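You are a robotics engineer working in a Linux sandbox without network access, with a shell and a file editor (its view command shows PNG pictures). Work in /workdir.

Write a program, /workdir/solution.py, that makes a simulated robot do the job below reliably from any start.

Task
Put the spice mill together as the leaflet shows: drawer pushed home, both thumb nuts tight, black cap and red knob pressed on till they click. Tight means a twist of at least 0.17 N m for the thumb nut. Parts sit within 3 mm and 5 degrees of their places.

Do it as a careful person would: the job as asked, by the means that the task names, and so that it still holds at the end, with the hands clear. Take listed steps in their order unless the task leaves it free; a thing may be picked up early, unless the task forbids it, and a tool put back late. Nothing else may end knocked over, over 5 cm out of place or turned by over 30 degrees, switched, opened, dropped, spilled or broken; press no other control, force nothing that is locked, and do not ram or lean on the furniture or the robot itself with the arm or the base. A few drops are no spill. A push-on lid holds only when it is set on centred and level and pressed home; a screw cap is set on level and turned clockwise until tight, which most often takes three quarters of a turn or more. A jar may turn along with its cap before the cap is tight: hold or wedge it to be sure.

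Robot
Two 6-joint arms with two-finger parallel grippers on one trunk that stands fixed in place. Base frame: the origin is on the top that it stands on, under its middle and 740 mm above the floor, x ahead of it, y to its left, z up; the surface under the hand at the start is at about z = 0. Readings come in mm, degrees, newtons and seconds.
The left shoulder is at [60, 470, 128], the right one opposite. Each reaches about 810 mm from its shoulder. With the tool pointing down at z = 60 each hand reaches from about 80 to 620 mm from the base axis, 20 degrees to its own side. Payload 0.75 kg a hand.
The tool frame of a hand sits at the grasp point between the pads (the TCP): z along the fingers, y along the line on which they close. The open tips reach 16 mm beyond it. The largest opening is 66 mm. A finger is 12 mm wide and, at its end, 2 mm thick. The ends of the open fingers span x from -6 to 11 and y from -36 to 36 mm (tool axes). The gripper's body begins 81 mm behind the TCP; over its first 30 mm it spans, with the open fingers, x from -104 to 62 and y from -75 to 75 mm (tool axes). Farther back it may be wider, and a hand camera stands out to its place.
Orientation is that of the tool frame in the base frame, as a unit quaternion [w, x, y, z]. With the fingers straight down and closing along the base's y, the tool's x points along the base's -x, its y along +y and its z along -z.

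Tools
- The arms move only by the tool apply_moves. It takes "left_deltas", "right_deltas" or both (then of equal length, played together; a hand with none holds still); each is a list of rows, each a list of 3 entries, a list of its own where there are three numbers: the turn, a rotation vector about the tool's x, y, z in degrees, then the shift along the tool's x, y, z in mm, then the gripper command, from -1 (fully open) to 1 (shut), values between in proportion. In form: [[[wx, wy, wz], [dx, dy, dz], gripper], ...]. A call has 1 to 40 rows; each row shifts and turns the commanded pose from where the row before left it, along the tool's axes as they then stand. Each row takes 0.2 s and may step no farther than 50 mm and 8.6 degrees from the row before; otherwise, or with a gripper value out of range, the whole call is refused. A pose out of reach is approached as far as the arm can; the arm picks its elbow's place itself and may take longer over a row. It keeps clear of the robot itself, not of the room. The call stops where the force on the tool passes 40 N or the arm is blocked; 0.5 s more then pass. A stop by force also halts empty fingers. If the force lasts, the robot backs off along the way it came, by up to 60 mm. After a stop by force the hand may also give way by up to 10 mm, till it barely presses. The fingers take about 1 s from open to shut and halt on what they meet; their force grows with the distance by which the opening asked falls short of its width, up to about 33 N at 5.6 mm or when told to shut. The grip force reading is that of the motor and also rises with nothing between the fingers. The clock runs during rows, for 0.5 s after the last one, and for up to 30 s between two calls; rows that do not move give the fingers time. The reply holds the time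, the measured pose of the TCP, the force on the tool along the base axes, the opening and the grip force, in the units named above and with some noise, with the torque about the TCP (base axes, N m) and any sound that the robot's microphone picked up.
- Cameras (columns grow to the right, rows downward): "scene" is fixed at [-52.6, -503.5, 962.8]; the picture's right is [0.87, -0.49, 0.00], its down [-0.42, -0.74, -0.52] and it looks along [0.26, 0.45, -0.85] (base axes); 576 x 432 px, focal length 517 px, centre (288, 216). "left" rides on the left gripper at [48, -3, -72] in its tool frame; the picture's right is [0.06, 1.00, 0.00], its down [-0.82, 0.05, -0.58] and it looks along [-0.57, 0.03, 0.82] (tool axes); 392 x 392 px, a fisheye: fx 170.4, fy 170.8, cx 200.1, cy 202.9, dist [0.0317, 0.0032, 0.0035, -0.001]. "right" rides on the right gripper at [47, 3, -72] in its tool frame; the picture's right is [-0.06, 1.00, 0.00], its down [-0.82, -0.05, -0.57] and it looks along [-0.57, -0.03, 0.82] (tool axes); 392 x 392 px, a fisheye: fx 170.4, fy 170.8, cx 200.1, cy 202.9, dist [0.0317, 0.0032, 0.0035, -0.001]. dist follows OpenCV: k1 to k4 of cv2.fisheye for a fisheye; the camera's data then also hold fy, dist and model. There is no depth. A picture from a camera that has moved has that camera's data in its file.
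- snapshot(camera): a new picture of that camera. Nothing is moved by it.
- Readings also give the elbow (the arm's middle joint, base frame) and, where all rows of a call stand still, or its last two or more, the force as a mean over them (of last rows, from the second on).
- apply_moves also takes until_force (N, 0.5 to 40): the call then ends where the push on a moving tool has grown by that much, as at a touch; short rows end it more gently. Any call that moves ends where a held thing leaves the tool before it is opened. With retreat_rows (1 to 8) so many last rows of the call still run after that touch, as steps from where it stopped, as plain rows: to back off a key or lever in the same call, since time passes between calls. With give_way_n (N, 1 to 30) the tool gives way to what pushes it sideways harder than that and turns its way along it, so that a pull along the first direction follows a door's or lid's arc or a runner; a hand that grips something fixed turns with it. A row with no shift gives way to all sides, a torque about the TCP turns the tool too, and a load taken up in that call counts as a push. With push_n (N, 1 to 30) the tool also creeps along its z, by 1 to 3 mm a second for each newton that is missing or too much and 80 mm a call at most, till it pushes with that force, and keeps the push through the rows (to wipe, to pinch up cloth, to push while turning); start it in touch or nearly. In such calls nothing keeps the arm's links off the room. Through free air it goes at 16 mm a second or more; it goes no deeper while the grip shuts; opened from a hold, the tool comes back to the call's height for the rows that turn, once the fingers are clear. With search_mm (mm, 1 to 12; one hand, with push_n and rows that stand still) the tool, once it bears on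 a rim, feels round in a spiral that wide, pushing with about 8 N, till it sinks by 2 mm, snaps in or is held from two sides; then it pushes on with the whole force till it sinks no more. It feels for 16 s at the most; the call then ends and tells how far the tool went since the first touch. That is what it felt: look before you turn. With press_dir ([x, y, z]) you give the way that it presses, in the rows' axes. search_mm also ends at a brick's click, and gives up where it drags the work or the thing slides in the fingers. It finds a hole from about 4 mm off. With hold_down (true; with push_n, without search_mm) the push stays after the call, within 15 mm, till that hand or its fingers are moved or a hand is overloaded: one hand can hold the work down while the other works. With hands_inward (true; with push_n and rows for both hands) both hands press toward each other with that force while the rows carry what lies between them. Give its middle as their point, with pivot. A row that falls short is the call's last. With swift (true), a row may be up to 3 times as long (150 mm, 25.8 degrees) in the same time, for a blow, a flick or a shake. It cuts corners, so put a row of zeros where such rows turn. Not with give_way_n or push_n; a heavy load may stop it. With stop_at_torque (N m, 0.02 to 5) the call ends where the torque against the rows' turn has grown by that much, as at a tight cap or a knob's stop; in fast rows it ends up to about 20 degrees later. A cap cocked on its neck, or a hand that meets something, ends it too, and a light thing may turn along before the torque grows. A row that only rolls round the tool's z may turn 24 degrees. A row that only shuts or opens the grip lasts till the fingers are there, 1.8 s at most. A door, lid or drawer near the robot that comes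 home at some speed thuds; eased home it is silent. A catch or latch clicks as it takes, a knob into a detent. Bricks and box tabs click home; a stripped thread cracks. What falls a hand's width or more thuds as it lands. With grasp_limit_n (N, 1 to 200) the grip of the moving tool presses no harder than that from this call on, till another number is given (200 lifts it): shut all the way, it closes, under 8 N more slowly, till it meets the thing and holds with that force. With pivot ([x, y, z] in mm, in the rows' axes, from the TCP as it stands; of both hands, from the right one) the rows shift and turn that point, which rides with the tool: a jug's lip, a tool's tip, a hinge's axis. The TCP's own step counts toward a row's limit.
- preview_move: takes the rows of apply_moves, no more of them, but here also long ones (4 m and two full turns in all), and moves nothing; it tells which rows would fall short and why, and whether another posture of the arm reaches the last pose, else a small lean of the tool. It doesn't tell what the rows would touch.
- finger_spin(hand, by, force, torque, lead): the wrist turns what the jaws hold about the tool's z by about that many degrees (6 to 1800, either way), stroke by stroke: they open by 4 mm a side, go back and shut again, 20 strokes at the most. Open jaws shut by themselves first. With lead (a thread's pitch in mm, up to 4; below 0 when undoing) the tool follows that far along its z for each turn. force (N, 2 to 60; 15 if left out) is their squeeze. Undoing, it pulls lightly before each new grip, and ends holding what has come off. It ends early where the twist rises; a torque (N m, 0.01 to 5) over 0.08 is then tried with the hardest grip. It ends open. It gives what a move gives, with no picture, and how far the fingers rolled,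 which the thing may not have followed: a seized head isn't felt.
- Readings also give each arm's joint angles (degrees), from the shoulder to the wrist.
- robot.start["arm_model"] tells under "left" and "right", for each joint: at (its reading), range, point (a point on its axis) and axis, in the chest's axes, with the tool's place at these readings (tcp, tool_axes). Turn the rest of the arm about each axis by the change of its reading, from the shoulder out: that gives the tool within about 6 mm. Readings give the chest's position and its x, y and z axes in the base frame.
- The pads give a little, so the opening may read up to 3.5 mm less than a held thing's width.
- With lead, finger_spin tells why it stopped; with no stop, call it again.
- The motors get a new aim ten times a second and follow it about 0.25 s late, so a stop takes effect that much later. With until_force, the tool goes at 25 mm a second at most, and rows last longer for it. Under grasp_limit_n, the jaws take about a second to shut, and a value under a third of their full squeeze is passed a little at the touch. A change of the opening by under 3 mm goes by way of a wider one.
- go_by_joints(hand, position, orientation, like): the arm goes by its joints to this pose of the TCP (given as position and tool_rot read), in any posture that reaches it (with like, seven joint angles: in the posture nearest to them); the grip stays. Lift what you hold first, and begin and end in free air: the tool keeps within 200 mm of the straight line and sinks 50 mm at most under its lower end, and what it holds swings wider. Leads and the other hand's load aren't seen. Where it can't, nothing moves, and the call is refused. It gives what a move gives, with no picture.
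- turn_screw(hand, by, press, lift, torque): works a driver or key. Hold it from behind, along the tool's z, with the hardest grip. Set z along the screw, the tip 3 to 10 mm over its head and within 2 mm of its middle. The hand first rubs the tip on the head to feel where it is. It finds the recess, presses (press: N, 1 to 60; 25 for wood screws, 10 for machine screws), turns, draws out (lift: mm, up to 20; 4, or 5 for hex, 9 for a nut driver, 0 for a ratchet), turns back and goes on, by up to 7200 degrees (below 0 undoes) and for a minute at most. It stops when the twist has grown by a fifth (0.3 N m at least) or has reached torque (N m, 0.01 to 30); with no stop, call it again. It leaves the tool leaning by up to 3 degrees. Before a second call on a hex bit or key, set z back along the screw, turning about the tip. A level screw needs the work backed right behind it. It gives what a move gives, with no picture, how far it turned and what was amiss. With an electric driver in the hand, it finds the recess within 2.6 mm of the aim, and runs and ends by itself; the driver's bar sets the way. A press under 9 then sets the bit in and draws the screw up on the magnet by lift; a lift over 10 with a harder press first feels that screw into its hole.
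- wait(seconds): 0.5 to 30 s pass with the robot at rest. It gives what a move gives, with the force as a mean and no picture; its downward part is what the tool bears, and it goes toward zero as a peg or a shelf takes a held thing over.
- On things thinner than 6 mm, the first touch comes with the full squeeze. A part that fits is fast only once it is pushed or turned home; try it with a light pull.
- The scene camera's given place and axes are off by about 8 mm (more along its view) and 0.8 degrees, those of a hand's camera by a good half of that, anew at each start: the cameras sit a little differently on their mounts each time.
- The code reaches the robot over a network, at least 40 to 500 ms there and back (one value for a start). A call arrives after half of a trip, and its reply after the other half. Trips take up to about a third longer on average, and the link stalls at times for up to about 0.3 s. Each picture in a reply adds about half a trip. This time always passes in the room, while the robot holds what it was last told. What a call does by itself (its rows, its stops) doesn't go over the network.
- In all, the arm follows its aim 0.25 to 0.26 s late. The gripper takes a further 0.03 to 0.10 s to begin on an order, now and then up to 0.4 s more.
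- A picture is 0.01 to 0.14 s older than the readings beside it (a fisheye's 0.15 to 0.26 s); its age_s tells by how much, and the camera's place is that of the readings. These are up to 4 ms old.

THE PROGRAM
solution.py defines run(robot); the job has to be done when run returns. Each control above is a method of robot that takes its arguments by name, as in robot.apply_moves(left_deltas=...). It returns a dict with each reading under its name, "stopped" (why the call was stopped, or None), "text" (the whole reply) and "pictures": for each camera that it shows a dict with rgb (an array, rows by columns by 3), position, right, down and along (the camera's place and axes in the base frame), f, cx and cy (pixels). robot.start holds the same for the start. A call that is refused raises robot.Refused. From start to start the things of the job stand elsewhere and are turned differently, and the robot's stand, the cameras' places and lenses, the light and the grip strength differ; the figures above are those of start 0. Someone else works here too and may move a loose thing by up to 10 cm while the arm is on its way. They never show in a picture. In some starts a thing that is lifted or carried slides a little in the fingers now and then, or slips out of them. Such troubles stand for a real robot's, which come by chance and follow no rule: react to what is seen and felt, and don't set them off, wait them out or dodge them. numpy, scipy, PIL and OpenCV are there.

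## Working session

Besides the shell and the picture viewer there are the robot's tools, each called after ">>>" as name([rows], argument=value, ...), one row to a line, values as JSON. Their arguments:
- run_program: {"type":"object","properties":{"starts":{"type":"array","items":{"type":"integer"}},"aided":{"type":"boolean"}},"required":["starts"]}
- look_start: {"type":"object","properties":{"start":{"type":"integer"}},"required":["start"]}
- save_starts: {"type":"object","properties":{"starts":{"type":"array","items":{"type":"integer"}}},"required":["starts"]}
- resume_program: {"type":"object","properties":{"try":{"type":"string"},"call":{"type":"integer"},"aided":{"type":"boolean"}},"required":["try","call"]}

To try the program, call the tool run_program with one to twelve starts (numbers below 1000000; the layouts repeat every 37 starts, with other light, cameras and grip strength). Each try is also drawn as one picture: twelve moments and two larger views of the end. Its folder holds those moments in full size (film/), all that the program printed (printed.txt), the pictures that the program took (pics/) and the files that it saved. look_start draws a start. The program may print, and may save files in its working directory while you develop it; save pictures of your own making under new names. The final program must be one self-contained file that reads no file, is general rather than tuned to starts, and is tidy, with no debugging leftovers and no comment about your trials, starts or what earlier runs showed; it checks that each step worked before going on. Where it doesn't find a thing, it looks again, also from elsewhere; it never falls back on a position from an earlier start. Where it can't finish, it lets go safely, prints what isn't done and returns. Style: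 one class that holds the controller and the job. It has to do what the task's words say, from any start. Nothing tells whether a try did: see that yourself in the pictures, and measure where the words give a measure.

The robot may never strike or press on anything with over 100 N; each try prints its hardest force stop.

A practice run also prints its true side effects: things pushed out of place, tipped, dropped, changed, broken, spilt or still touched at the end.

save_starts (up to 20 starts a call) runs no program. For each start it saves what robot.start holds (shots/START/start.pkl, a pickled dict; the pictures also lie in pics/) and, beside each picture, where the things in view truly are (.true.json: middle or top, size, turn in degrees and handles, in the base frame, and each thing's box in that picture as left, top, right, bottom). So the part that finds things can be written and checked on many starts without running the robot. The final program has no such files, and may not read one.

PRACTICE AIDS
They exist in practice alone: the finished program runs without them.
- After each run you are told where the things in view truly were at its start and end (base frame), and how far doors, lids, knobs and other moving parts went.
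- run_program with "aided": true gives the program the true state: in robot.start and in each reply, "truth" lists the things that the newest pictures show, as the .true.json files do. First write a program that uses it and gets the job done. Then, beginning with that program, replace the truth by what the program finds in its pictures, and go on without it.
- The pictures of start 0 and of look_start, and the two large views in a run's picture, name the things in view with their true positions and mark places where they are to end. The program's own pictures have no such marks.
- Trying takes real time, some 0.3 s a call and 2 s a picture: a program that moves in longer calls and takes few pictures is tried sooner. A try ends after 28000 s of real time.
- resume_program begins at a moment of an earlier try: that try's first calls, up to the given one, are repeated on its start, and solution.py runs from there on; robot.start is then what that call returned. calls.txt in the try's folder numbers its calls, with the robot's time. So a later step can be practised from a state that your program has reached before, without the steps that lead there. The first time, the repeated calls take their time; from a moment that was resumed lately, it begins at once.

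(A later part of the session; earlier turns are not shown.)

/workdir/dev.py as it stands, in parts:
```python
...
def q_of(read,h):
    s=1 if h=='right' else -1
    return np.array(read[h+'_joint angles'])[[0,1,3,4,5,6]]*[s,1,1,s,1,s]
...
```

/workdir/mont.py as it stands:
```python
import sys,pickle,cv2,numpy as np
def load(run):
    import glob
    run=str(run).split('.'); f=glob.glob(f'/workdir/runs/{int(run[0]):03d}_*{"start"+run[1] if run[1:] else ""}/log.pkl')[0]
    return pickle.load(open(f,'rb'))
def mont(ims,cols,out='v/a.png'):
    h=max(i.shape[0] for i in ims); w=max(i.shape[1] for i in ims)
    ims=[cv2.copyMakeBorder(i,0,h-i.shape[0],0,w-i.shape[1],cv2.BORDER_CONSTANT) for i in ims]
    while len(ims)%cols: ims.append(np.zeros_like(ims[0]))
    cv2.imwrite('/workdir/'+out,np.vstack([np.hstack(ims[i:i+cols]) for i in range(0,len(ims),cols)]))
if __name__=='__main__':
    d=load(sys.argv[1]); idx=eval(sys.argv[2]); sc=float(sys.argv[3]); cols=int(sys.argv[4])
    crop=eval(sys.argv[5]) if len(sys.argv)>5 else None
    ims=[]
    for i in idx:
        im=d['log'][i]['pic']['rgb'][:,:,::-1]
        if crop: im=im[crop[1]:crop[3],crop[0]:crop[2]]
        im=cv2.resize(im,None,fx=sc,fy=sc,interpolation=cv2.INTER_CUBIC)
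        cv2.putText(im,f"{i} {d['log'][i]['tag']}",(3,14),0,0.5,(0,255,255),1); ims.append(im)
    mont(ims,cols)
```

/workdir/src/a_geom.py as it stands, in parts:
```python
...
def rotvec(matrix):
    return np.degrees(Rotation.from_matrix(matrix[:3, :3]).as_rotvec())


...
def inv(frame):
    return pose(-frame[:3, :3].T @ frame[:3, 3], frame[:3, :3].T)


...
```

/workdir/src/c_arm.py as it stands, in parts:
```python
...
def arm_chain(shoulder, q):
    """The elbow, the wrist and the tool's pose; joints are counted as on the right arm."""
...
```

>>> run_program(starts=[0,1,2,3,4,5,6,7])

```text
start 0: the program ran to its end; ended at 97 s after 89 calls; force stops 0; side effects: none; picture: runs/008_start0/film.png
truly, at the start (base frame, mm): spice mill body middle [285.0, 80.0, 74.0], turned -90.0 degrees; mill drawer middle [398.0, 452.0, 35.0], turned -89.0 degrees; ring burr middle [203.0, 471.0, 30.0], turned 139.0 degrees; burr spindle middle [365.0, 300.0, 67.0], turned -90.0 degrees; copper hopper middle [393.0, 205.0, 23.0], turned -131.0 degrees; mill bridge middle [305.0, 413.0, 29.0], turned -90.0 degrees; spacer collar middle [334.0, -34.0, 9.0], turned -78.0 degrees; mill crank middle [187.0, -205.0, 21.0], turned 46.0 degrees; thumb nut middle [148.0, 27.0, 7.0], turned -177.0 degrees; thumb nut middle [210.0, -335.0, 7.0], turned -109.0 degrees; spindle cap middle [381.0, -36.0, 8.0], turned -38.0 degrees; crank knob middle [415.0, -173.0, 18.0], turned -148.0 degrees; spice mill leaflet middle [557.0, 169.0, 133.0], turned -91.0 degrees; mill works board middle [290.0, 370.0, 12.0], turned -90.0 degrees; mill crank board middle [266.0, -180.0, 5.0], turned -98.0 degrees
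truly, at the end (base frame, mm): spice mill body middle [285.0, 80.0, 74.0], turned -90.0 degrees; mill drawer middle [398.0, 452.0, 35.0], turned -89.0 degrees; ring burr middle [203.0, 471.0, 30.0], turned 139.0 degrees; burr spindle middle [365.0, 300.0, 67.0], turned -90.0 degrees; copper hopper middle [393.0, 205.0, 23.0], turned -131.0 degrees; mill bridge middle [305.0, 413.0, 29.0], turned -90.0 degrees; spacer collar middle [334.0, -34.0, 9.0], turned -78.0 degrees; mill crank middle [187.0, -205.0, 21.0], turned 46.0 degrees; thumb nut middle [148.0, 27.0, 7.0], turned -177.0 degrees; thumb nut middle [210.0, -335.0, 7.0], turned -109.0 degrees; spindle cap middle [381.0, -36.0, 8.0], turned -38.0 degrees; crank knob middle [415.0, -173.0, 18.0], turned -148.0 degrees; mill crank board middle [266.0, -180.0, 5.0], turned -98.0 degrees; spice mill leaflet middle [557.0, 169.0, 133.0], turned -91.0 degrees; mill works board middle [290.0, 370.0, 12.0], turned -90.0 degrees
91.9 t: 91.9
left_position: [300.5, 111.6, 242.3]
left_tool_rot: [0.177, 0.417, 0.888, -0.077]
left_wrist_force: [0.3, -1.1, -3.2]
left_wrist_torque: [0.21, 0.02, -0.01]
left_width: 66.1
left_grasp_force: 0.0
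left_joint angles: [57.7, -0.5, 0.0, 90.8, -3.7, 67.8, 8.2]
left_elbow: [90.4, 421.0, 430.4]
rig
93.0 t: 93.0
left_position: [300.5, 111.0, 243.2]
left_tool_rot: [0.178, 0.416, 0.889, -0.079]
left_wrist_force: [0.4, -1.1, -2.9]
left_wrist_torque: [0.16, 0.07, 0.02]
left_width: 66.1
left_grasp_force: 0.1
left_joint angles: [57.7, -0.5, 0.0, 90.7, -3.6, 67.8, 8.3]
left_elbow: [90.4, 421.0, 430.4]
righ
every row is in reach
left hand would fall short: row 1 (row 1: joint 2 at its end (1 is at the shoulder); short by 428.0 mm and 0.0 degrees; no clear posture reaches the last pose from here)

start 1: the program ran to its end; ended at 100 s after 89 calls; force stops 0; side effects: none; picture: runs/008_start1/film.png
truly, at the start (base frame, mm): spice mill body middle [286.0, 80.0, 74.0], turned 94.0 degrees; mill drawer middle [138.0, 248.0, 26.0], turned -143.0 degrees; ring burr middle [297.0, 216.0, 13.0], turned -125.0 degrees; burr spindle middle [365.0, 300.0, 67.0], turned -90.0 degrees; copper hopper middle [404.0, 440.0, 40.0], turned -131.0 degrees; mill bridge middle [305.0, 413.0, 29.0], turned -90.0 degrees; spacer collar middle [324.0, -323.0, 19.0], turned 37.0 degrees; mill crank middle [407.0, -194.0, 11.0], turned 81.0 degrees; thumb nut middle [246.0, -276.0, 17.0], turned -117.0 degrees; thumb nut middle [431.0, -288.0, 7.0], turned -7.0 degrees; spindle cap middle [163.0, -231.0, 8.0], turned 120.0 degrees; crank knob middle [169.0, -151.0, 18.0], turned -22.0 degrees; mill crank board middle [292.0, -225.0, 5.0], turned -90.0 degrees; spice mill leaflet middle [541.0, 92.0, 133.0], turned -85.0 degrees; mill works board middle [290.0, 370.0, 12.0], turned -90.0 degrees
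truly, at the end (base frame, mm): spice mill body middle [286.0, 80.0, 74.0], turned 94.0 degrees; mill drawer middle [138.0, 248.0, 26.0], turned -143.0 degrees; ring burr middle [297.0, 216.0, 13.0], turned -125.0 degrees; burr spindle middle [365.0, 300.0, 67.0], turned -90.0 degrees; copper hopper middle [404.0, 440.0, 40.0], turned -131.0 degrees; mill bridge middle [305.0, 413.0, 29.0], turned -90.0 degrees; spacer collar middle [324.0, -323.0, 19.0], turned 37.0 degrees; mill crank middle [407.0, -194.0, 11.0], turned 81.0 degrees; thumb nut middle [246.0, -276.0, 17.0], turned -117.0 degrees; thumb nut middle [431.0, -288.0, 7.0], turned -7.0 degrees; spindle cap middle [163.0, -231.0, 8.0], turned 120.0 degrees; crank knob middle [169.0, -151.0, 18.0], turned -22.0 degrees; mill crank board middle [292.0, -225.0, 5.0], turned -90.0 degrees; spice mill leaflet middle [541.0, 92.0, 133.0], turned -85.0 degrees; mill works board middle [290.0, 370.0, 12.0], turned -90.0 degrees
95.4 t: 95.4
left_position: [300.2, 111.2, 242.6]
left_tool_rot: [0.176, 0.418, 0.888, -0.077]
left_wrist_force: [0.1, -0.5, -3.0]
left_wrist_torque: [0.18, 0.03, 0.02]
left_width: 66.0
left_grasp_force: 0.1
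left_joint angles: [57.7, -0.5, 0.0, 90.7, -3.6, 67.9, 8.0]
left_elbow: [94.2, 419.6, 428.9]
righ
96.3 t: 96.3
left_position: [299.9, 111.1, 243.2]
left_tool_rot: [0.177, 0.418, 0.888, -0.079]
left_wrist_force: [0.9, -1.1, -1.9]
left_wrist_torque: [0.2, 0.05, 0.05]
left_width: 66.0
left_grasp_force: 0.1
left_joint angles: [57.7, -0.5, 0.0, 90.6, -3.5, 67.9, 8.0]
left_elbow: [94.2, 419.6, 428.9]
right
every row is in reach
left hand would fall short: row 1 (row 1: joint 2 at its end (1 is at the shoulder); short by 428.0 mm and 0.0 degrees; no clear posture reaches the last pose from here)

start 2: the program ran to its end; ended at 98 s after 89 calls; force stops 0; side effects: none; picture: runs/008_start2/film.png
truly, at the start (base frame, mm): spice mill body middle [359.0, 20.0, 74.0], turned 43.0 degrees; mill drawer middle [228.0, 265.0, 34.0], turned 69.0 degrees; ring burr middle [244.0, 437.0, 21.0], turned -156.0 degrees; burr spindle middle [421.0, 241.0, 67.0], turned -100.0 degrees; copper hopper middle [469.0, 318.0, 40.0], turned 115.0 degrees; mill bridge middle [381.0, 363.0, 29.0], turned -100.0 degrees; spacer collar middle [278.0, -388.0, 19.0], turned -121.0 degrees; mill crank middle [303.0, -125.0, 11.0], turned -178.0 degrees; thumb nut middle [445.0, -383.0, 7.0], turned 18.0 degrees; thumb nut middle [450.0, -332.0, 7.0], turned 102.0 degrees; spindle cap middle [172.0, -158.0, 8.0], turned -88.0 degrees; crank knob middle [142.0, -224.0, 11.0], turned -140.0 degrees; mill crank board middle [299.0, -292.0, 5.0], turned -103.0 degrees; spice mill leaflet middle [609.0, 7.0, 133.0], turned -89.0 degrees; mill works board middle [359.0, 323.0, 12.0], turned -100.0 degrees
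truly, at the end (base frame, mm): spice mill body middle [359.0, 20.0, 74.0], turned 43.0 degrees; mill drawer middle [228.0, 265.0, 34.0], turned 69.0 degrees; ring burr middle [244.0, 437.0, 21.0], turned -156.0 degrees; burr spindle middle [421.0, 241.0, 67.0], turned -100.0 degrees; copper hopper middle [469.0, 318.0, 40.0], turned 115.0 degrees; mill bridge middle [381.0, 363.0, 29.0], turned -100.0 degrees; spacer collar middle [278.0, -388.0, 19.0], turned -121.0 degrees; mill crank middle [303.0, -125.0, 11.0], turned -178.0 degrees; thumb nut middle [445.0, -383.0, 7.0], turned 18.0 degrees; thumb nut middle [450.0, -332.0, 7.0], turned 102.0 degrees; spindle cap middle [172.0, -158.0, 8.0], turned -88.0 degrees; crank knob middle [142.0, -224.0, 11.0], turned -140.0 degrees; mill crank board middle [299.0, -292.0, 5.0], turned -103.0 degrees; mill works board middle [359.0, 323.0, 12.0], turned -100.0 degrees; spice mill leaflet middle [609.0, 7.0, 133.0], turned -89.0 degrees
92.9 t: 92.9
left_position: [300.2, 111.8, 242.4]
left_tool_rot: [0.177, 0.416, 0.889, -0.075]
left_wrist_force: [0.4, -0.1, -3.1]
left_wrist_torque: [0.21, 0.02, 0.01]
left_width: 66.1
left_grasp_force: 0.2
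left_joint angles: [57.9, -0.4, 0.0, 90.6, -4.1, 68.1, 8.5]
left_elbow: [90.0, 423.0, 427.4]
righ
93.8 t: 93.8
left_position: [300.0, 110.3, 244.8]
left_tool_rot: [0.181, 0.415, 0.888, -0.08]
left_wrist_force: [1.9, -2.6, -1.1]
left_wrist_torque: [0.21, 0.04, 0.0]
left_width: 66.1
left_grasp_force: 0.1
left_joint angles: [57.9, -0.7, 0.0, 90.6, -3.7, 67.6, 8.5]
left_elbow: [87.7, 423.1, 429.3]
right_
every row is in reach
left hand would fall short: row 1 (row 1: joint 2 at its end (1 is at the shoulder); short by 428.0 mm and 0.0 degrees; no clear posture reaches the last pose from here)

start 3: the program ran to its end; ended at 100 s after 89 calls; force stops 0; side effects: none; picture: runs/008_start3/film.png
truly, at the start (base frame, mm): spice mill body middle [335.0, 35.0, 74.0], turned 151.0 degrees; mill drawer middle [205.0, 299.0, 35.0], turned -117.0 degrees; ring burr middle [493.0, 428.0, 13.0], turned -117.0 degrees; burr spindle middle [350.0, 216.0, 67.0], turned -95.0 degrees; copper hopper middle [228.0, 449.0, 23.0], turned -2.0 degrees; mill bridge middle [300.0, 334.0, 29.0], turned -95.0 degrees; spacer collar middle [180.0, -135.0, 9.0], turned -168.0 degrees; mill crank middle [444.0, -324.0, 17.0], turned -22.0 degrees; thumb nut middle [336.0, -221.0, 17.0], turned -152.0 degrees; thumb nut middle [272.0, -390.0, 7.0], turned -161.0 degrees; spindle cap middle [312.0, -133.0, 8.0], turned -166.0 degrees; crank knob middle [200.0, -175.0, 18.0], turned 9.0 degrees; mill crank board middle [340.0, -260.0, 5.0], turned -90.0 degrees; spice mill leaflet middle [595.0, 123.0, 133.0], turned -87.0 degrees; mill works board middle [281.0, 293.0, 12.0], turned -95.0 degrees
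truly, at the end (base frame, mm): spice mill body middle [335.0, 35.0, 74.0], turned 151.0 degrees; mill drawer middle [205.0, 299.0, 35.0], turned -117.0 degrees; ring burr middle [493.0, 428.0, 13.0], turned -117.0 degrees; burr spindle middle [350.0, 216.0, 67.0], turned -95.0 degrees; copper hopper middle [228.0, 449.0, 23.0], turned -2.0 degrees; mill bridge middle [300.0, 334.0, 29.0], turned -95.0 degrees; spacer collar middle [180.0, -135.0, 9.0], turned -168.0 degrees; mill crank middle [444.0, -324.0, 17.0], turned -22.0 degrees; thumb nut middle [336.0, -221.0, 17.0], turned -152.0 degrees; thumb nut middle [272.0, -390.0, 7.0], turned -161.0 degrees; spindle cap middle [312.0, -133.0, 8.0], turned -166.0 degrees; crank knob middle [200.0, -175.0, 18.0], turned 9.0 degrees; mill crank board middle [340.0, -260.0, 5.0], turned -90.0 degrees; mill works board middle [281.0, 293.0, 12.0], turned -95.0 degrees; spice mill leaflet middle [595.0, 123.0, 133.0], turned -87.0 degrees
95.2 t: 95.2
left_position: [300.2, 111.4, 242.1]
left_tool_rot: [0.177, 0.418, 0.887, -0.078]
left_wrist_force: [1.0, -1.0, -3.0]
left_wrist_torque: [0.19, 0.09, 0.0]
left_width: 66.0
left_grasp_force: 0.1
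left_joint angles: [57.7, -0.5, 0.0, 90.8, -3.5, 67.8, 7.8]
left_elbow: [91.3, 423.2, 429.2]
right
96.1 t: 96.1
left_position: [300.7, 110.7, 243.6]
left_tool_rot: [0.178, 0.418, 0.887, -0.079]
left_wrist_force: [0.8, -1.0, -4.1]
left_wrist_torque: [0.11, 0.0, -0.03]
left_width: 66.0
left_grasp_force: 0.0
left_joint angles: [57.7, -0.5, 0.0, 90.6, -3.5, 67.8, 7.9]
left_elbow: [91.3, 423.2, 429.2]
righ
every row is in reach
left hand would fall short: row 1 (row 1: joint 2 at its end (1 is at the shoulder); short by 428.0 mm and 0.0 degrees; no clear posture reaches the last pose from here)

start 4: the program ran to its end; ended at 126 s after 89 calls; force stops 0; side effects: none; picture: runs/008_start4/film.png
truly, at the start (base frame, mm): spice mill body middle [360.0, -44.0, 74.0], turned -166.0 degrees; mill drawer middle [190.0, 139.0, 26.0], turned -69.0 degrees; ring burr middle [236.0, 413.0, 17.0], turned 99.0 degrees; burr spindle middle [416.0, 189.0, 67.0], turned -95.0 degrees; copper hopper middle [309.0, 118.0, 23.0], turned 152.0 degrees; mill bridge middle [367.0, 307.0, 29.0], turned -95.0 degrees; spacer collar middle [292.0, -290.0, 19.0], turned 51.0 degrees; mill crank middle [444.0, -425.0, 17.0], turned 162.0 degrees; thumb nut middle [320.0, -187.0, 7.0], turned -147.0 degrees; thumb nut middle [471.0, -313.0, 7.0], turned -81.0 degrees; spindle cap middle [289.0, -338.0, 18.0], turned -99.0 degrees; crank knob middle [217.0, -196.0, 18.0], turned -25.0 degrees; mill crank board middle [340.0, -310.0, 5.0], turned -90.0 degrees; spice mill leaflet middle [616.0, -22.0, 133.0], turned -90.0 degrees; mill works board middle [348.0, 266.0, 12.0], turned -95.0 degrees
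truly, at the end (base frame, mm): spice mill body middle [360.0, -44.0, 74.0], turned -166.0 degrees; mill drawer middle [190.0, 139.0, 26.0], turned -69.0 degrees; ring burr middle [236.0, 413.0, 17.0], turned 99.0 degrees; burr spindle middle [416.0, 189.0, 67.0], turned -95.0 degrees; copper hopper middle [309.0, 118.0, 23.0], turned 152.0 degrees; mill bridge middle [367.0, 307.0, 29.0], turned -95.0 degrees; spacer collar middle [292.0, -290.0, 19.0], turned 51.0 degrees; mill crank middle [444.0, -425.0, 17.0], turned 162.0 degrees; thumb nut middle [320.0, -187.0, 7.0], turned -147.0 degrees; thumb nut middle [471.0, -313.0, 7.0], turned -81.0 degrees; spindle cap middle [289.0, -338.0, 18.0], turned -99.0 degrees; crank knob middle [217.0, -196.0, 18.0], turned -25.0 degrees; mill works board middle [348.0, 266.0, 12.0], turned -95.0 degrees; mill crank board middle [340.0, -310.0, 5.0], turned -90.0 degrees; spice mill leaflet middle [616.0, -22.0, 133.0], turned -90.0 degrees
119.2 t: 119.2
left_position: [300.7, 111.4, 242.0]
left_tool_rot: [0.178, 0.417, 0.888, -0.075]
left_wrist_force: [0.3, -0.9, -3.7]
left_wrist_torque: [0.19, 0.01, 0.02]
left_width: 66.1
left_grasp_force: 0.0
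left_joint angles: [57.8, -0.5, 0.0, 90.8, -3.9, 67.7, 8.2]
left_elbow: [88.6, 422.5, 429.2]
rig
120.4 t: 120.4
left_position: [300.9, 111.0, 242.6]
left_tool_rot: [0.179, 0.416, 0.888, -0.076]
left_wrist_force: [1.1, -1.6, -2.8]
left_wrist_torque: [0.16, 0.0, 0.02]
left_width: 66.1
left_grasp_force: 0.2
left_joint angles: [57.8, -0.5, 0.0, 90.7, -3.9, 67.7, 8.3]
left_elbow: [88.6, 422.5, 429.2]
righ
every row is in reach
left hand would fall short: row 1 (row 1: joint 2 at its end (1 is at the shoulder); short by 428.0 mm and 0.0 degrees; no clear posture reaches the last pose from here)

start 5: the program ran to its end; ended at 97 s after 89 calls; force stops 0; side effects: none; picture: runs/008_start5/film.png
truly, at the start (base frame, mm): spice mill body middle [200.0, 102.0, 74.0], turned 81.0 degrees; mill drawer middle [202.0, 270.0, 35.0], turned -76.0 degrees; ring burr middle [208.0, 445.0, 30.0], turned -117.0 degrees; burr spindle middle [384.0, 286.0, 67.0], turned -90.0 degrees; copper hopper middle [431.0, 494.0, 30.0], turned -15.0 degrees; mill bridge middle [325.0, 399.0, 29.0], turned -90.0 degrees; spacer collar middle [355.0, -207.0, 19.0], turned 140.0 degrees; mill crank middle [296.0, -104.0, 11.0], turned -21.0 degrees; thumb nut middle [398.0, -334.0, 7.0], turned -22.0 degrees; thumb nut middle [420.0, -279.0, 12.0], turned 101.0 degrees; spindle cap middle [178.0, -229.0, 8.0], turned 110.0 degrees; crank knob middle [186.0, -344.0, 18.0], turned 149.0 degrees; mill crank board middle [320.0, -229.0, 5.0], turned -83.0 degrees; spice mill leaflet middle [548.0, 88.0, 133.0], turned -89.0 degrees; mill works board middle [310.0, 356.0, 12.0], turned -90.0 degrees
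truly, at the end (base frame, mm): spice mill body middle [200.0, 102.0, 74.0], turned 81.0 degrees; mill drawer middle [202.0, 270.0, 35.0], turned -76.0 degrees; ring burr middle [208.0, 445.0, 30.0], turned -117.0 degrees; burr spindle middle [384.0, 286.0, 67.0], turned -90.0 degrees; copper hopper middle [431.0, 494.0, 30.0], turned -15.0 degrees; mill bridge middle [325.0, 399.0, 29.0], turned -90.0 degrees; spacer collar middle [355.0, -207.0, 19.0], turned 140.0 degrees; mill crank middle [296.0, -104.0, 11.0], turned -21.0 degrees; thumb nut middle [398.0, -334.0, 7.0], turned -22.0 degrees; thumb nut middle [420.0, -279.0, 12.0], turned 101.0 degrees; spindle cap middle [178.0, -229.0, 8.0], turned 110.0 degrees; crank knob middle [186.0, -344.0, 18.0], turned 149.0 degrees; mill crank board middle [320.0, -229.0, 5.0], turned -83.0 degrees; spice mill leaflet middle [548.0, 88.0, 133.0], turned -89.0 degrees; mill works board middle [310.0, 356.0, 12.0], turned -90.0 degrees
92.5 t: 92.5
left_position: [300.6, 111.7, 242.3]
left_tool_rot: [0.177, 0.416, 0.889, -0.076]
left_wrist_force: [0.6, -1.3, -3.0]
left_wrist_torque: [0.25, 0.04, -0.02]
left_width: 66.0
left_grasp_force: 0.1
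left_joint angles: [57.8, -0.4, 0.0, 90.7, -3.8, 67.9, 8.2]
left_elbow: [92.7, 420.4, 425.0]
rig
93.4 t: 93.4
left_position: [300.5, 111.2, 242.8]
left_tool_rot: [0.177, 0.415, 0.889, -0.077]
left_wrist_force: [0.3, -1.0, -3.5]
left_wrist_torque: [0.27, 0.01, 0.0]
left_width: 66.0
left_grasp_force: 0.0
left_joint angles: [57.8, -0.5, 0.0, 90.7, -3.7, 67.8, 8.3]
left_elbow: [89.2, 424.2, 429.7]
right
every row is in reach
left hand would fall short: row 1 (row 1: joint 2 at its end (1 is at the shoulder); short by 428.0 mm and 0.0 degrees; no clear posture reaches the last pose from here)

start 6: the program ran to its end; ended at 113 s after 89 calls; force stops 0; side effects: none; picture: runs/008_start6/film.png
truly, at the start (base frame, mm): spice mill body middle [268.0, 10.0, 74.0], turned -10.0 degrees; mill drawer middle [304.0, 167.0, 18.0], turned 93.0 degrees; ring burr middle [178.0, 347.0, 13.0], turned -34.0 degrees; burr spindle middle [415.0, 250.0, 67.0], turned -90.0 degrees; copper hopper middle [440.0, 166.0, 23.0], turned -178.0 degrees; mill bridge middle [355.0, 363.0, 29.0], turned -90.0 degrees; spacer collar middle [474.0, -119.0, 9.0], turned 177.0 degrees; mill crank middle [290.0, -194.0, 21.0], turned -103.0 degrees; thumb nut middle [467.0, -199.0, 7.0], turned -145.0 degrees; thumb nut middle [340.0, -420.0, 7.0], turned 24.0 degrees; spindle cap middle [380.0, -111.0, 8.0], turned 80.0 degrees; crank knob middle [433.0, -342.0, 18.0], turned -149.0 degrees; mill crank board middle [314.0, -250.0, 5.0], turned -84.0 degrees; mill works board middle [340.0, 320.0, 12.0], turned -90.0 degrees; spice mill leaflet middle [617.0, 144.0, 133.0], turned -89.0 degrees
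truly, at the end (base frame, mm): spice mill body middle [268.0, 10.0, 74.0], turned -10.0 degrees; mill drawer middle [304.0, 167.0, 18.0], turned 93.0 degrees; ring burr middle [178.0, 347.0, 13.0], turned -34.0 degrees; burr spindle middle [415.0, 250.0, 67.0], turned -90.0 degrees; copper hopper middle [440.0, 166.0, 23.0], turned -178.0 degrees; mill bridge middle [355.0, 363.0, 29.0], turned -90.0 degrees; spacer collar middle [474.0, -119.0, 9.0], turned 177.0 degrees; mill crank middle [290.0, -194.0, 21.0], turned -103.0 degrees; thumb nut middle [467.0, -199.0, 7.0], turned -145.0 degrees; thumb nut middle [340.0, -420.0, 7.0], turned 24.0 degrees; spindle cap middle [380.0, -111.0, 8.0], turned 80.0 degrees; crank knob middle [433.0, -342.0, 18.0], turned -149.0 degrees; mill crank board middle [314.0, -250.0, 5.0], turned -84.0 degrees; mill works board middle [340.0, 320.0, 12.0], turned -90.0 degrees; spice mill leaflet middle [617.0, 144.0, 133.0], turned -89.0 degrees
106.8 t: 106.8
left_position: [300.1, 111.4, 242.4]
left_tool_rot: [0.177, 0.418, 0.888, -0.076]
left_wrist_force: [0.2, -0.2, -3.7]
left_wrist_torque: [0.27, 0.11, 0.03]
left_width: 66.0
left_grasp_force: 0.0
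left_joint angles: [57.8, -0.6, 0.0, 90.8, -3.8, 67.9, 8.1]
left_elbow: [88.2, 424.0, 428.9]
rig
107.9 t: 107.9
left_position: [299.4, 110.9, 243.5]
left_tool_rot: [0.177, 0.417, 0.888, -0.08]
left_wrist_force: [0.7, -1.2, -2.5]
left_wrist_torque: [0.24, 0.05, -0.02]
left_width: 66.0
left_grasp_force: 0.1
left_joint angles: [57.8, -0.6, 0.0, 90.7, -3.5, 67.8, 8.1]
left_elbow: [88.2, 424.0, 428.9]
rig
every row is in reach
left hand would fall short: row 1 (row 1: joint 2 at its end (1 is at the shoulder); short by 428.0 mm and 0.0 degrees; no clear posture reaches the last pose from here)

start 7: the program ran to its end; ended at 103 s after 89 calls; force stops 0; side effects: none; picture: runs/008_start7/film.png
truly, at the start (base frame, mm): spice mill body middle [263.0, -43.0, 74.0], turned 49.0 degrees; mill drawer middle [190.0, 188.0, 31.0], turned 149.0 degrees; ring burr middle [428.0, 67.0, 13.0], turned -22.0 degrees; burr spindle middle [393.0, 180.0, 67.0], turned -97.0 degrees; copper hopper middle [479.0, 352.0, 30.0], turned -116.0 degrees; mill bridge middle [347.0, 299.0, 29.0], turned -97.0 degrees; spacer collar middle [472.0, -428.0, 9.0], turned 3.0 degrees; mill crank middle [351.0, -321.0, 21.0], turned -166.0 degrees; thumb nut middle [326.0, -267.0, 17.0], turned -103.0 degrees; thumb nut middle [505.0, -263.0, 7.0], turned -16.0 degrees; spindle cap middle [465.0, -277.0, 8.0], turned 3.0 degrees; crank knob middle [221.0, -282.0, 18.0], turned -147.0 degrees; mill crank board middle [339.0, -326.0, 5.0], turned -88.0 degrees; spice mill leaflet middle [581.0, 3.0, 133.0], turned -87.0 degrees; mill works board middle [327.0, 258.0, 12.0], turned -97.0 degrees
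truly, at the end (base frame, mm): spice mill body middle [263.0, -43.0, 74.0], turned 49.0 degrees; mill drawer middle [190.0, 188.0, 31.0], turned 149.0 degrees; ring burr middle [428.0, 67.0, 13.0], turned -22.0 degrees; burr spindle middle [393.0, 180.0, 67.0], turned -97.0 degrees; copper hopper middle [479.0, 352.0, 30.0], turned -116.0 degrees; mill bridge middle [347.0, 299.0, 29.0], turned -97.0 degrees; mill crank middle [351.0, -321.0, 21.0], turned -166.0 degrees; thumb nut middle [326.0, -267.0, 17.0], turned -103.0 degrees; thumb nut middle [505.0, -263.0, 7.0], turned -16.0 degrees; spindle cap middle [465.0, -277.0, 8.0], turned 3.0 degrees; crank knob middle [221.0, -282.0, 18.0], turned -147.0 degrees; mill works board middle [327.0, 258.0, 12.0], turned -97.0 degrees; spice mill leaflet middle [581.0, 3.0, 133.0], turned -87.0 degrees; mill crank board middle [339.0, -326.0, 5.0], turned -88.0 degrees
98.0 t: 98.0
left_position: [300.7, 111.0, 242.5]
left_tool_rot: [0.178, 0.417, 0.888, -0.076]
left_wrist_force: [0.6, -1.3, -3.3]
left_wrist_torque: [0.22, 0.03, -0.02]
left_width: 66.1
left_grasp_force: 0.0
left_joint angles: [57.8, -0.4, 0.0, 90.7, -3.9, 67.8, 8.3]
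left_elbow: [92.9, 419.1, 425.8]
rig
98.9 t: 98.9
left_position: [300.8, 110.4, 243.1]
left_tool_rot: [0.179, 0.416, 0.888, -0.078]
left_wrist_force: [1.8, -3.1, -2.5]
left_wrist_torque: [0.2, 0.03, 0.04]
left_width: 66.1
left_grasp_force: 0.0
left_joint angles: [57.8, -0.5, 0.0, 90.6, -3.9, 67.7, 8.4]
left_elbow: [91.0, 420.0, 428.4]
right
every row is in reach
left hand would fall short: row 1 (row 1: joint 2 at its end (1 is at the shoulder); short by 428.0 mm and 0.0 degrees; no clear posture reaches the last pose from here)
```

```bash
cd /workdir; cat > h1.py <<'E'
from dev import *
np.set_printoptions(precision=2,suppress=True,linewidth=200)
d=load('8.0')
for tag,t,r,s in d['notes'][:41]+d['notes'][-3:]:
    a,q,F,T=r['right']; print(tag.ljust(8),'%5.1f'%t,'%6.2f'%a[0],a-q,F,T)
print('half widths / centres')
for s in range(8):
    d=load(f'8.{s}')
    for h in('left','right'):
        o=''
        for b in(0,41):
            E=np.array([r[h][0]-r[h][1] for _,_,r,_ in d['notes'][b+3:b+25]])
            up=E[[4,5,20,21]].mean(0); dn=E[[11,12,13,14]].mean(0); o+=f'{(up-dn)/2} {(up+dn)/2}   '
        print(s,h[0],o)
E
python3 h1.py
```

```text
arrive     1.5  27.41 [ 0.13 -1.33  0.98  0.24 -0.8   0.31] [7.2, 3.6, 2.4] [0.0, -0.16, -0.05]
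wait       3.3  27.41 [ 0.13 -1.29  0.94  0.24 -0.8   0.31] [6.0, 2.0, 1.7] [0.0, -0.17, -0.05]
wait       5.1  27.41 [ 0.11 -1.24  0.89  0.24 -0.8   0.28] [5.5, 3.3, 1.3] [-0.03, -0.11, -0.02]
step       5.9  27.66 [-0.02 -0.93  0.92  0.53 -0.64  0.15] [5.5, 2.0, 1.9] [0.03, -0.23, 0.07]
step       6.7  27.91 [ 0.19 -0.72  0.8   0.12 -0.5   0.19] [3.9, 1.4, 2.2] [0.0, -0.23, 0.0]
step       7.5  28.16 [-0.11 -0.46  0.78  0.43 -0.49 -0.08] [2.8, 0.5, 1.8] [0.12, -0.17, 0.04]
step       8.2  28.41 [ 0.17 -0.22  1.04  0.39 -0.75  0.17] [1.0, 0.0, 3.1] [-0.04, -0.21, 0.02]
step       9.0  28.66 [ 0.1  -0.05  0.82  0.51 -0.65  0.09] [0.7, 1.0, 2.5] [0.04, -0.22, 0.05]
step       9.8  28.91 [ 0.1  -0.28  0.92  0.38 -0.85  0.06] [1.3, 0.8, 2.4] [-0.04, -0.15, 0.02]
step      10.6  28.66 [-0.15 -0.54  0.63  0.09 -1.14 -0.19] [-2.2, -1.1, -2.2] [0.08, -0.08, 0.01]
step      11.4  28.41 [-0.23 -0.73  0.34  0.04 -0.88 -0.26] [0.9, 1.0, -0.4] [-0.06, 0.19, 0.0]
step      12.2  28.16 [-0.3  -0.98  0.15  0.13 -0.94 -0.29] [1.3, -0.2, -1.4] [-0.01, 0.25, 0.02]
step      13.0  27.91 [-0.23 -1.29  0.26  0.01 -1.17 -0.1 ] [-0.3, 0.8, -3.2] [-0.03, 0.24, -0.01]
step      13.8  27.66 [-0.35 -1.31  0.02  0.17 -1.18 -0.19] [0.7, 1.5, -3.1] [-0.01, 0.23, 0.0]
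step      14.6  27.41 [-0.25 -1.1   0.01  0.1  -0.87 -0.07] [2.0, 1.8, -1.8] [-0.03, 0.21, 0.0]
step      15.4  27.16 [-0.27 -1.29 -0.02 -0.   -0.96 -0.08] [-0.9, 0.9, -3.0] [0.01, 0.12, -0.01]
step      16.3  26.91 [-0.35 -1.44  0.26  0.1  -1.11 -0.01] [0.8, 0.3, -4.2] [0.03, 0.09, -0.02]
step      17.1  26.66 [-0.24 -1.13  0.06 -0.03 -0.79  0.11] [2.6, 1.1, -1.8] [-0.02, 0.21, -0.04]
step      17.8  26.91 [-0.04 -0.81  0.23  0.29 -0.68  0.32] [-1.0, -0.1, -3.8] [0.0, -0.2, 0.01]
step      18.6  27.16 [ 0.07 -0.6   0.58  0.22 -0.76  0.4 ] [-0.5, -1.9, -2.3] [0.07, -0.15, 0.01]
step      19.4  27.41 [ 0.09 -0.33  0.75  0.33 -0.53  0.4 ] [2.4, 0.8, 3.3] [-0.09, 0.02, 0.04]
step      20.2  27.66 [ 0.07 -0.3   1.02  0.41 -0.62  0.26] [1.1, -0.7, 1.2] [0.01, -0.17, 0.02]
step      21.1  27.91 [-0.11 -0.24  1.07  0.55 -0.68  0.07] [0.7, 0.2, 2.5] [0.06, -0.21, 0.01]
step      21.9  28.16 [-0.18 -0.2   1.07  0.54 -0.72 -0.04] [0.8, 0.0, 2.5] [0.02, -0.25, 0.0]
step      22.7  28.41 [ 0.01 -0.27  1.1   0.35 -0.88  0.12] [0.2, -0.1, 2.6] [-0.02, -0.19, 0.01]
jump1     23.5  26.41 [-0.4  -1.33  0.17  0.04 -1.19 -0.02] [0.9, 0.9, -3.1] [0.01, 0.18, 0.02]
wait      24.9  26.41 [-0.39 -1.26  0.19  0.1  -1.06 -0.01] [1.5, 1.1, -2.6] [0.01, 0.2, -0.02]
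jump1     25.7  28.41 [ 0.02  0.01  0.9   0.39 -0.49  0.25] [0.7, 0.0, 2.1] [0.01, -0.21, 0.07]
wait      27.1  28.41 [ 0.01 -0.11  0.82  0.28 -0.62  0.22] [-0.3, -0.7, 2.9] [-0.03, -0.18, 0.02]
jump4     28.4  26.41 [-0.42 -1.42  0.15  0.15 -1.11 -0.27] [1.1, 1.3, -3.0] [0.0, 0.15, -0.02]
wait      29.8  26.41 [-0.41 -1.37  0.23  0.18 -1.14 -0.26] [1.6, 1.3, -4.5] [0.01, 0.15, -0.02]
jump4     31.2  28.41 [-0.1  -0.13  0.86  0.6  -0.74  0.03] [0.9, 0.7, 2.2] [0.01, -0.2, 0.01]
wait      32.6  28.41 [-0.1  -0.16  0.83  0.56 -0.79  0.03] [0.0, -0.1, 1.4] [-0.01, -0.24, 0.05]
jump1     33.6  24.41 [-0.25 -1.32 -0.01 -0.23 -1.16  0.03] [-0.4, 0.3, -4.2] [0.0, 0.18, 0.02]
wait      35.0  24.41 [-0.18 -1.17 -0.03  0.1  -0.9   0.12] [0.9, 1.3, -2.7] [0.04, 0.12, -0.01]
jump2     36.3  30.41 [-0.14 -0.08  0.89  0.41 -0.4   0.13] [0.4, 0.2, 2.0] [0.02, -0.23, -0.03]
wait      37.7  30.41 [-0.13 -0.11  0.86  0.37 -0.44  0.14] [0.5, 0.4, 2.0] [0.02, -0.2, 0.0]
jump8     39.9  24.41 [-0.1  -1.39  0.25 -0.18 -1.13 -0.04] [0.7, 1.0, -3.2] [0.05, 0.17, -0.02]
wait      41.3  24.41 [-0.08 -1.36  0.4  -0.01 -1.1   0.  ] [1.6, 1.4, -2.1] [-0.01, 0.21, -0.01]
jump8     43.5  30.41 [ 0.1  -0.11  0.94  0.42 -0.79  0.13] [0.6, 0.5, 3.1] [0.02, -0.17, 0.03]
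wait      44.9  30.41 [ 0.04 -0.14  0.83  0.37 -0.76  0.08] [0.8, -1.0, 1.6] [-0.03, -0.15, 0.01]
byjoints  93.8  57.83 [-0.15 -1.42 -0.99 -0.01 -0.06 -0.38] [1.8, 1.8, -2.9] [-0.11, 0.18, -0.05]
after     95.1  59.83 [ 0.17 -0.26  0.07  0.23  0.    0.06] [0.4, 1.1, 2.0] [0.09, -0.16, 0.01]
after     96.5  55.83 [-0.19 -1.41 -0.91 -0.23 -0.33 -0.2 ] [1.3, 1.8, -2.8] [-0.12, 0.15, -0.03]
half widths / centres
0 l [0.2  0.61 0.34 0.13 0.27 0.04] [-0.06 -0.62  0.64  0.1  -0.84 -0.32]   [ 0.14  0.69  0.32  0.18  0.23 -0.03] [ 0.1  -0.73  0.61  0.16 -1.07 -0.24]   
0 r [0.14 0.52 0.45 0.2  0.08 0.04] [-0.13 -0.72  0.53  0.24 -0.85  0.02]   [0.12 0.66 0.4  0.24 0.11 0.  ] [-0.12 -0.83  0.32  0.15 -1.    0.04]   
1 l [0.25 0.59 0.31 0.08 0.27 0.16] [-0.22 -0.69  0.98  0.13 -1.13 -0.52]   [0.23 0.71 0.08 0.12 0.28 0.06] [-0.14 -0.68  0.78  0.36 -1.31 -0.61]   
1 r [0.14 0.54 0.42 0.18 0.1  0.07] [ 0.15 -0.57  0.66 -0.12 -0.89  0.35]   [0.11 0.71 0.2  0.17 0.28 0.06] [ 0.08 -0.65  0.59 -0.12 -1.03  0.33]   
2 l [ 0.05  0.48  0.44  0.13  0.1  -0.01] [-0.35 -0.78  1.23  0.23 -1.4  -0.62]   [0.09 0.67 0.39 0.23 0.11 0.04] [-0.18 -0.41  0.65  0.43 -1.26 -0.66]   
2 r [ 0.1   0.56  0.38  0.22  0.11 -0.09] [ 0.17 -0.68  0.76 -0.02 -0.87  0.24]   [0.18 0.64 0.35 0.12 0.15 0.04] [ 0.04 -0.65  0.43  0.04 -0.88  0.25]   
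3 l [0.09 0.54 0.35 0.17 0.22 0.03] [-0.23 -0.6   1.27  0.09 -1.45 -0.54]   [0.09 0.6  0.39 0.17 0.2  0.04] [-0.07 -0.45  0.9   0.15 -1.56 -0.52]   
3 r [0.06 0.53 0.36 0.24 0.17 0.07] [-0.02 -0.52  0.48  0.14 -0.68  0.08]   [0.1  0.59 0.3  0.27 0.24 0.01] [-0.12 -0.6   0.26  0.2  -0.72  0.21]   
4 l [0.21 0.57 0.31 0.07 0.27 0.04] [-0.32 -0.66  1.37 -0.03 -1.59 -0.63]   [0.18 0.7  0.18 0.13 0.32 0.09] [-0.13 -0.38  0.82  0.25 -1.49 -0.62]   
4 r [0.32 0.43 0.44 0.15 0.2  0.3 ] [-0.09 -0.5   0.55 -0.04 -0.74  0.27]   [0.18 0.62 0.24 0.11 0.28 0.06] [-0.   -0.58  0.4  -0.15 -0.81  0.34]   
5 l [0.16 0.49 0.45 0.12 0.2  0.06] [-0.19 -0.58  0.77  0.02 -1.07 -0.36]   [0.17 0.74 0.27 0.15 0.31 0.14] [-0.09 -0.72  0.82  0.22 -1.29 -0.46]   
5 r [0.16 0.6  0.35 0.11 0.24 0.22] [ 0.2  -0.73  0.86 -0.12 -1.04  0.55]   [0.06 0.72 0.31 0.27 0.26 0.11] [ 0.08 -0.72  0.75 -0.37 -1.23  0.38]   
6 l [0.22 0.54 0.39 0.04 0.23 0.22] [-0.13 -0.61  0.97  0.04 -1.16 -0.6 ]   [ 0.03  0.7   0.28  0.28  0.28 -0.12] [ 0.01 -0.63  0.9   0.13 -1.38 -0.35]   
6 r [0.18 0.62 0.33 0.17 0.26 0.03] [ 0.22 -0.49  0.28 -0.13 -0.62  0.44]   [ 0.17  0.66  0.46  0.14  0.1  -0.03] [ 0.1  -0.43  0.04 -0.13 -0.67  0.41]   
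7 l [ 0.04  0.65  0.25  0.1   0.27 -0.11] [-0.34 -0.55  1.16  0.26 -1.29 -0.52]   [0.17 0.61 0.35 0.1  0.2  0.07] [-0.2  -0.31  0.73  0.28 -1.29 -0.61]   
7 r [0.15 0.5  0.5  0.16 0.14 0.  ] [-0.   -0.65  0.81  0.16 -1.06  0.08]   [ 0.08  0.57  0.5   0.2   0.09 -0.04] [-0.11 -0.91  0.69  0.2  -1.14 -0.17]   
```

```bash
cd /workdir; cat > h2.py <<'E'
from dev import *
np.set_printoptions(precision=2,suppress=True,linewidth=200)
d=load('8.0'); sh=np.array([60,-470,128.])
for (tag,t,r,s),c in list(zip(d['notes'],d['calls']))[:25]:
    a,q,F,T=r['right']; A=arm_chain(sh,a)[2]; B=arm_chain(sh,q)[2]
    print(tag.ljust(6),'%6.2f'%a[0],A[:3,3]-B[:3,3],rotvec(A@inv(B)),q,q_of(c[2],'right'))
E
python3 h2.py
```

```text
arrive  27.41 [-3.6 -0.1  2. ] [ 0.74 -0.92 -0.15] [27.27 -8.91 94.31 -0.24 95.75  7.1 ] [27.3 -8.9 94.3 -0.3 95.8  7.1]
wait    27.41 [-3.4  0.   2. ] [ 0.74 -0.92 -0.15] [27.27 -8.95 94.35 -0.24 95.75  7.1 ] [27.3 -9.  94.4 -0.2 95.8  7.1]
wait    27.41 [-3.1  0.   2. ] [ 0.74 -0.92 -0.15] [27.3  -9.   94.41 -0.24 95.75  7.13] [27.3 -9.  94.4 -0.2 95.8  7.1]
step    27.66 [-3.16  0.25  0.18] [ 0.77 -0.34 -0.13] [27.68 -9.06 94.62 -0.28 95.84  7.51] [27.6 -9.  94.6 -0.2 95.9  7.5]
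step    27.91 [-2.75  0.18 -0.3 ] [ 0.3  -0.32  0.  ] [27.72 -9.02 95.    0.38 95.95  7.71] [27.7 -9.  95.   0.4 95.9  7.7]
step    28.16 [-1.96 -0.02 -1.56] [ 0.47  0.05 -0.01] [28.27 -9.03 95.27  0.32 96.19  8.24] [28.2 -9.  95.3  0.4 96.3  8.1]
step    28.41 [-2.1   1.45 -4.18] [0.31 0.24 0.01] [28.23 -9.02 95.25  0.61 96.7   8.23] [28.2 -9.  95.3  0.7 96.7  8.1]
step    28.66 [-1.56  1.8  -3.97] [0.38 0.36 0.02] [28.55 -8.94 95.72  0.74 96.85  8.56] [28.6 -8.9 95.7  0.7 96.9  8.5]
step    28.91 [-1.45  1.32 -3.34] [0.42 0.   0.04] [28.8  -8.47 95.87  1.12 97.3   8.84] [28.8 -8.5 95.8  1.2 97.3  8.8]
step    28.66 [ 0.94 -0.   -0.57] [ 0.6  -0.88  0.02] [28.81 -8.45 95.91  1.16 97.35  8.85] [28.8 -8.5 95.9  1.2 97.3  8.8]
step    28.41 [ 0.9  -0.75  1.92] [ 0.66 -1.1   0.01] [28.64 -8.51 95.95  0.96 96.84  8.67] [28.6 -8.5 95.9  1.  97.   8.6]
step    28.16 [ 1.14 -0.62  4.24] [ 0.97 -1.49 -0.01] [28.45 -8.51 95.89  0.62 96.64  8.45] [28.5 -8.5 95.9  0.6 96.7  8.3]
step    27.91 [ 0.95 -0.82  5.3 ] [ 1.05 -1.93 -0.14] [28.14 -8.45 95.53  0.49 96.62  8.01] [28.1 -8.5 95.6  0.6 96.6  7.9]
step    27.66 [ 1.64 -0.55  6.68] [ 1.31 -2.11 -0.15] [28.01 -8.68 95.52  0.08 96.39  7.84] [28.  -8.7 95.5  0.1 96.4  7.8]
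step    27.41 [ 0.9 -0.6  5.7] [ 1.   -1.69 -0.17] [27.65 -9.14 95.28 -0.1  95.82  7.48] [27.7 -9.1 95.3 -0.1 95.8  7.5]
step    27.16 [ 1.03 -1.08  6.95] [ 1.04 -2.02 -0.19] [27.42 -9.2  95.06 -0.25 95.66  7.23] [27.4 -9.2 95.  -0.2 95.7  7.1]
step    26.91 [ 0.44 -1.48  6.32] [ 1.13 -1.99 -0.32] [27.26 -9.31 94.53 -0.6  95.56  6.92] [27.3 -9.3 94.5 -0.7 95.6  6.9]
step    26.66 [ 0.51 -1.31  5.83] [ 0.81 -1.68 -0.34] [26.9  -9.86 94.48 -0.72 94.99  6.55] [26.9 -9.9 94.5 -0.8 95.   6.5]
step    26.91 [-0.56  0.62  3.12] [ 0.84 -0.99 -0.32] [26.95 -9.93 94.56 -0.79 95.13  6.59] [26.9 -9.9 94.5 -0.8 95.2  6.5]
step    27.16 [-0.97  0.82  0.15] [ 0.55 -0.59 -0.3 ] [27.08 -9.9  94.46 -0.47 95.46  6.76] [27.1 -9.9 94.4 -0.5 95.5  6.7]
step    27.41 [-1.8  0.9 -2.2] [ 0.34  0.06 -0.28] [27.32 -9.92 94.54 -0.33 95.48  7.  ] [27.3 -9.9 94.5 -0.4 95.6  7. ]
step    27.66 [-2.26  0.85 -3.72] [ 0.31  0.27 -0.15] [27.58 -9.7  94.53 -0.16 95.82  7.4 ] [27.6 -9.7 94.6 -0.1 95.8  7.3]
step    27.91 [-1.95  0.48 -4.3 ] [ 0.41  0.4  -0.13] [28.02 -9.5  94.72 -0.05 96.13  7.84] [28.  -9.5 94.8  0.  96.1  7.8]
step    28.16 [-1.56  0.18 -4.46] [ 0.4   0.38 -0.12] [28.34 -9.29 94.97  0.21 96.42  8.19] [28.3 -9.3 95.   0.3 96.5  8.1]
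step    28.41 [-1.5   0.65 -4.28] [ 0.32  0.12 -0.1 ] [28.39 -8.98 95.19  0.65 96.83  8.29] [28.4 -9.  95.2  0.7 96.9  8.2]
```

```bash
cd /workdir; cat > h3.py <<'E'
from dev import *
np.set_printoptions(precision=2,suppress=True,linewidth=200)
SH={'left':np.array([60,470,128.]),'right':np.array([60,-470,128.])}
def jac(sh,q):
    A=arm_chain(sh,q)[2]; J=[]
    for j in range(6):
        B=arm_chain(sh,q+np.eye(6)[j]*.01)[2]; J.append(np.r_[(B[:3,3]-A[:3,3])/1000,np.radians(rotvec(B@inv(A)))]/np.radians(.01))
    return np.array(J)
if __name__=='__main__':
  for h in SH:
   for b in (0,41):
    Es=[];Ts=[];M=[]
    for s in range(8):
        d=load(f'8.{s}'); N=d['notes'][b:b+41]
        E=np.array([r[h][0]-r[h][1] for _,_,r,_ in N]); T=np.array([jac(SH[h],r[h][1])@np.r_[r[h][2],r[h][3]] for _,_,r,_ in N])
        Es.append(E-E.mean(0)); Ts.append(T-T.mean(0)); M.append(T.mean(0))
    E=np.vstack(Es);T=np.vstack(Ts)
    K=(E*T).sum(0)/(E*E).sum(0)
    print(h,b,'K Nm/deg',K,'corr',(E*T).sum(0)/np.sqrt((E*E).sum(0)*(T*T).sum(0)),'tau sd',T.std(0),'mean',np.mean(M,0))
  for tag,t,r,s in load('8.0')['notes'][:25]:
    a,q,F,T=r['right']; print(a-q,jac(SH['right'],q)@np.r_[F,T])
E
python3 h3.py
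```

```text
left 0 K Nm/deg [-0.41 -1.63 -2.13 -0.55 -0.55 -0.02] corr [-0.4  -0.88 -0.75 -0.54 -0.36 -0.19] tau sd [0.19 0.9  1.14 0.17 0.45 0.02] mean [-0.    0.12 -0.26 -0.   -0.25 -0.  ]
left 41 K Nm/deg [-0.11 -1.73 -2.36 -0.19 -1.13 -0.04] corr [-0.09 -0.86 -0.7  -0.39 -0.53 -0.28] tau sd [0.22 1.24 1.33 0.11 0.64 0.04] mean [-0.01  0.22  0.16 -0.01  0.02 -0.  ]
right 0 K Nm/deg [-0.29 -1.49 -2.07 -0.44 -0.58 -0.01] corr [-0.34 -0.88 -0.76 -0.59 -0.32 -0.1 ] tau sd [0.17 0.87 1.06 0.15 0.45 0.02] mean [-0.01  0.14 -0.28 -0.01 -0.28 -0.  ]
right 41 K Nm/deg [-0.26 -1.76 -1.84 -0.38 -0.79 -0.04] corr [-0.21 -0.9  -0.63 -0.6  -0.43 -0.23] tau sd [0.23 1.16 1.17 0.15 0.57 0.04] mean [-0.03  0.23  0.14 -0.    0.01  0.  ]
[ 0.13 -1.33  0.98  0.24 -0.8   0.31] [-0.07  0.17 -2.26 -0.1  -1.74  0.05]
[ 0.13 -1.29  0.94  0.24 -0.8   0.31] [-0.34  0.14 -1.75 -0.28 -1.39  0.05]
[ 0.11 -1.24  0.89  0.24 -0.8   0.28] [ 0.11  0.35 -1.59  0.   -1.36  0.02]
[-0.02 -0.93  0.92  0.53 -0.64  0.15] [-0.16 -0.05 -1.8  -0.23 -1.37 -0.07]
[ 0.19 -0.72  0.8   0.12 -0.5   0.19] [-0.18 -0.35 -1.58 -0.22 -1.01  0.  ]
[-0.11 -0.46  0.78  0.43 -0.49 -0.08] [-0.23 -0.41 -1.22 -0.15 -0.73 -0.04]
[ 0.17 -0.22  1.04  0.39 -0.75  0.17] [-0.12 -0.99 -1.22 -0.22 -0.31 -0.01]
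[ 0.1  -0.05  0.82  0.51 -0.65  0.09] [ 0.21 -0.83 -1.13  0.05 -0.4  -0.05]
[ 0.1  -0.28  0.92  0.38 -0.85  0.06] [ 0.04 -0.64 -1.07 -0.08 -0.38 -0.01]
[-0.15 -0.54  0.63  0.09 -1.14 -0.19] [ 0.05  0.25  0.97  0.04  0.34 -0.01]
[-0.23 -0.73  0.34  0.04 -0.88 -0.26] [ 0.13  0.47  0.07  0.13 -0.06  0.  ]
[-0.3  -0.98  0.15  0.13 -0.94 -0.29] [-0.22  0.77  0.43 -0.05 -0.   -0.03]
[-0.23 -1.29  0.26  0.01 -1.17 -0.1 ] [0.25 1.2  1.12 0.25 0.16 0.01]
[-0.35 -1.31  0.02  0.17 -1.18 -0.19] [ 0.3   1.31  0.86  0.3  -0.09 -0.01]
[-0.25 -1.1   0.01  0.1  -0.87 -0.07] [ 0.2   1.08  0.26  0.2  -0.33 -0.  ]
[-0.27 -1.29 -0.02 -0.   -0.96 -0.08] [0.36 0.97 1.05 0.31 0.16 0.01]
[-0.35 -1.44  0.26  0.1  -1.11 -0.01] [-0.05  1.46  1.16  0.05 -0.11  0.02]
[-0.24 -1.13  0.06 -0.03 -0.79  0.11] [-0.09  1.13  0.25  0.04 -0.36  0.04]
[-0.04 -0.81  0.23  0.29 -0.68  0.32] [ 0.12  0.86  1.12 -0.01  0.01 -0.01]
[ 0.07 -0.6   0.58  0.22 -0.76  0.4 ] [-0.44  0.36  0.75 -0.29  0.1  -0.01]
[ 0.09 -0.33  0.75  0.33 -0.53  0.4 ] [-0.08 -0.61 -1.35 -0.15 -0.44 -0.04]
[ 0.07 -0.3   1.02  0.41 -0.62  0.26] [-0.32 -0.43 -0.62 -0.29 -0.28 -0.02]
[-0.11 -0.24  1.07  0.55 -0.68  0.07] [-0.04 -0.88 -1.07 -0.08 -0.34 -0.01]
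[-0.18 -0.2   1.07  0.54 -0.72 -0.04] [-0.12 -0.89 -1.08 -0.17 -0.35  0.  ]
[ 0.01 -0.27  1.1   0.35 -0.88  0.12] [-0.05 -0.92 -0.93 -0.14 -0.16 -0.01]
```

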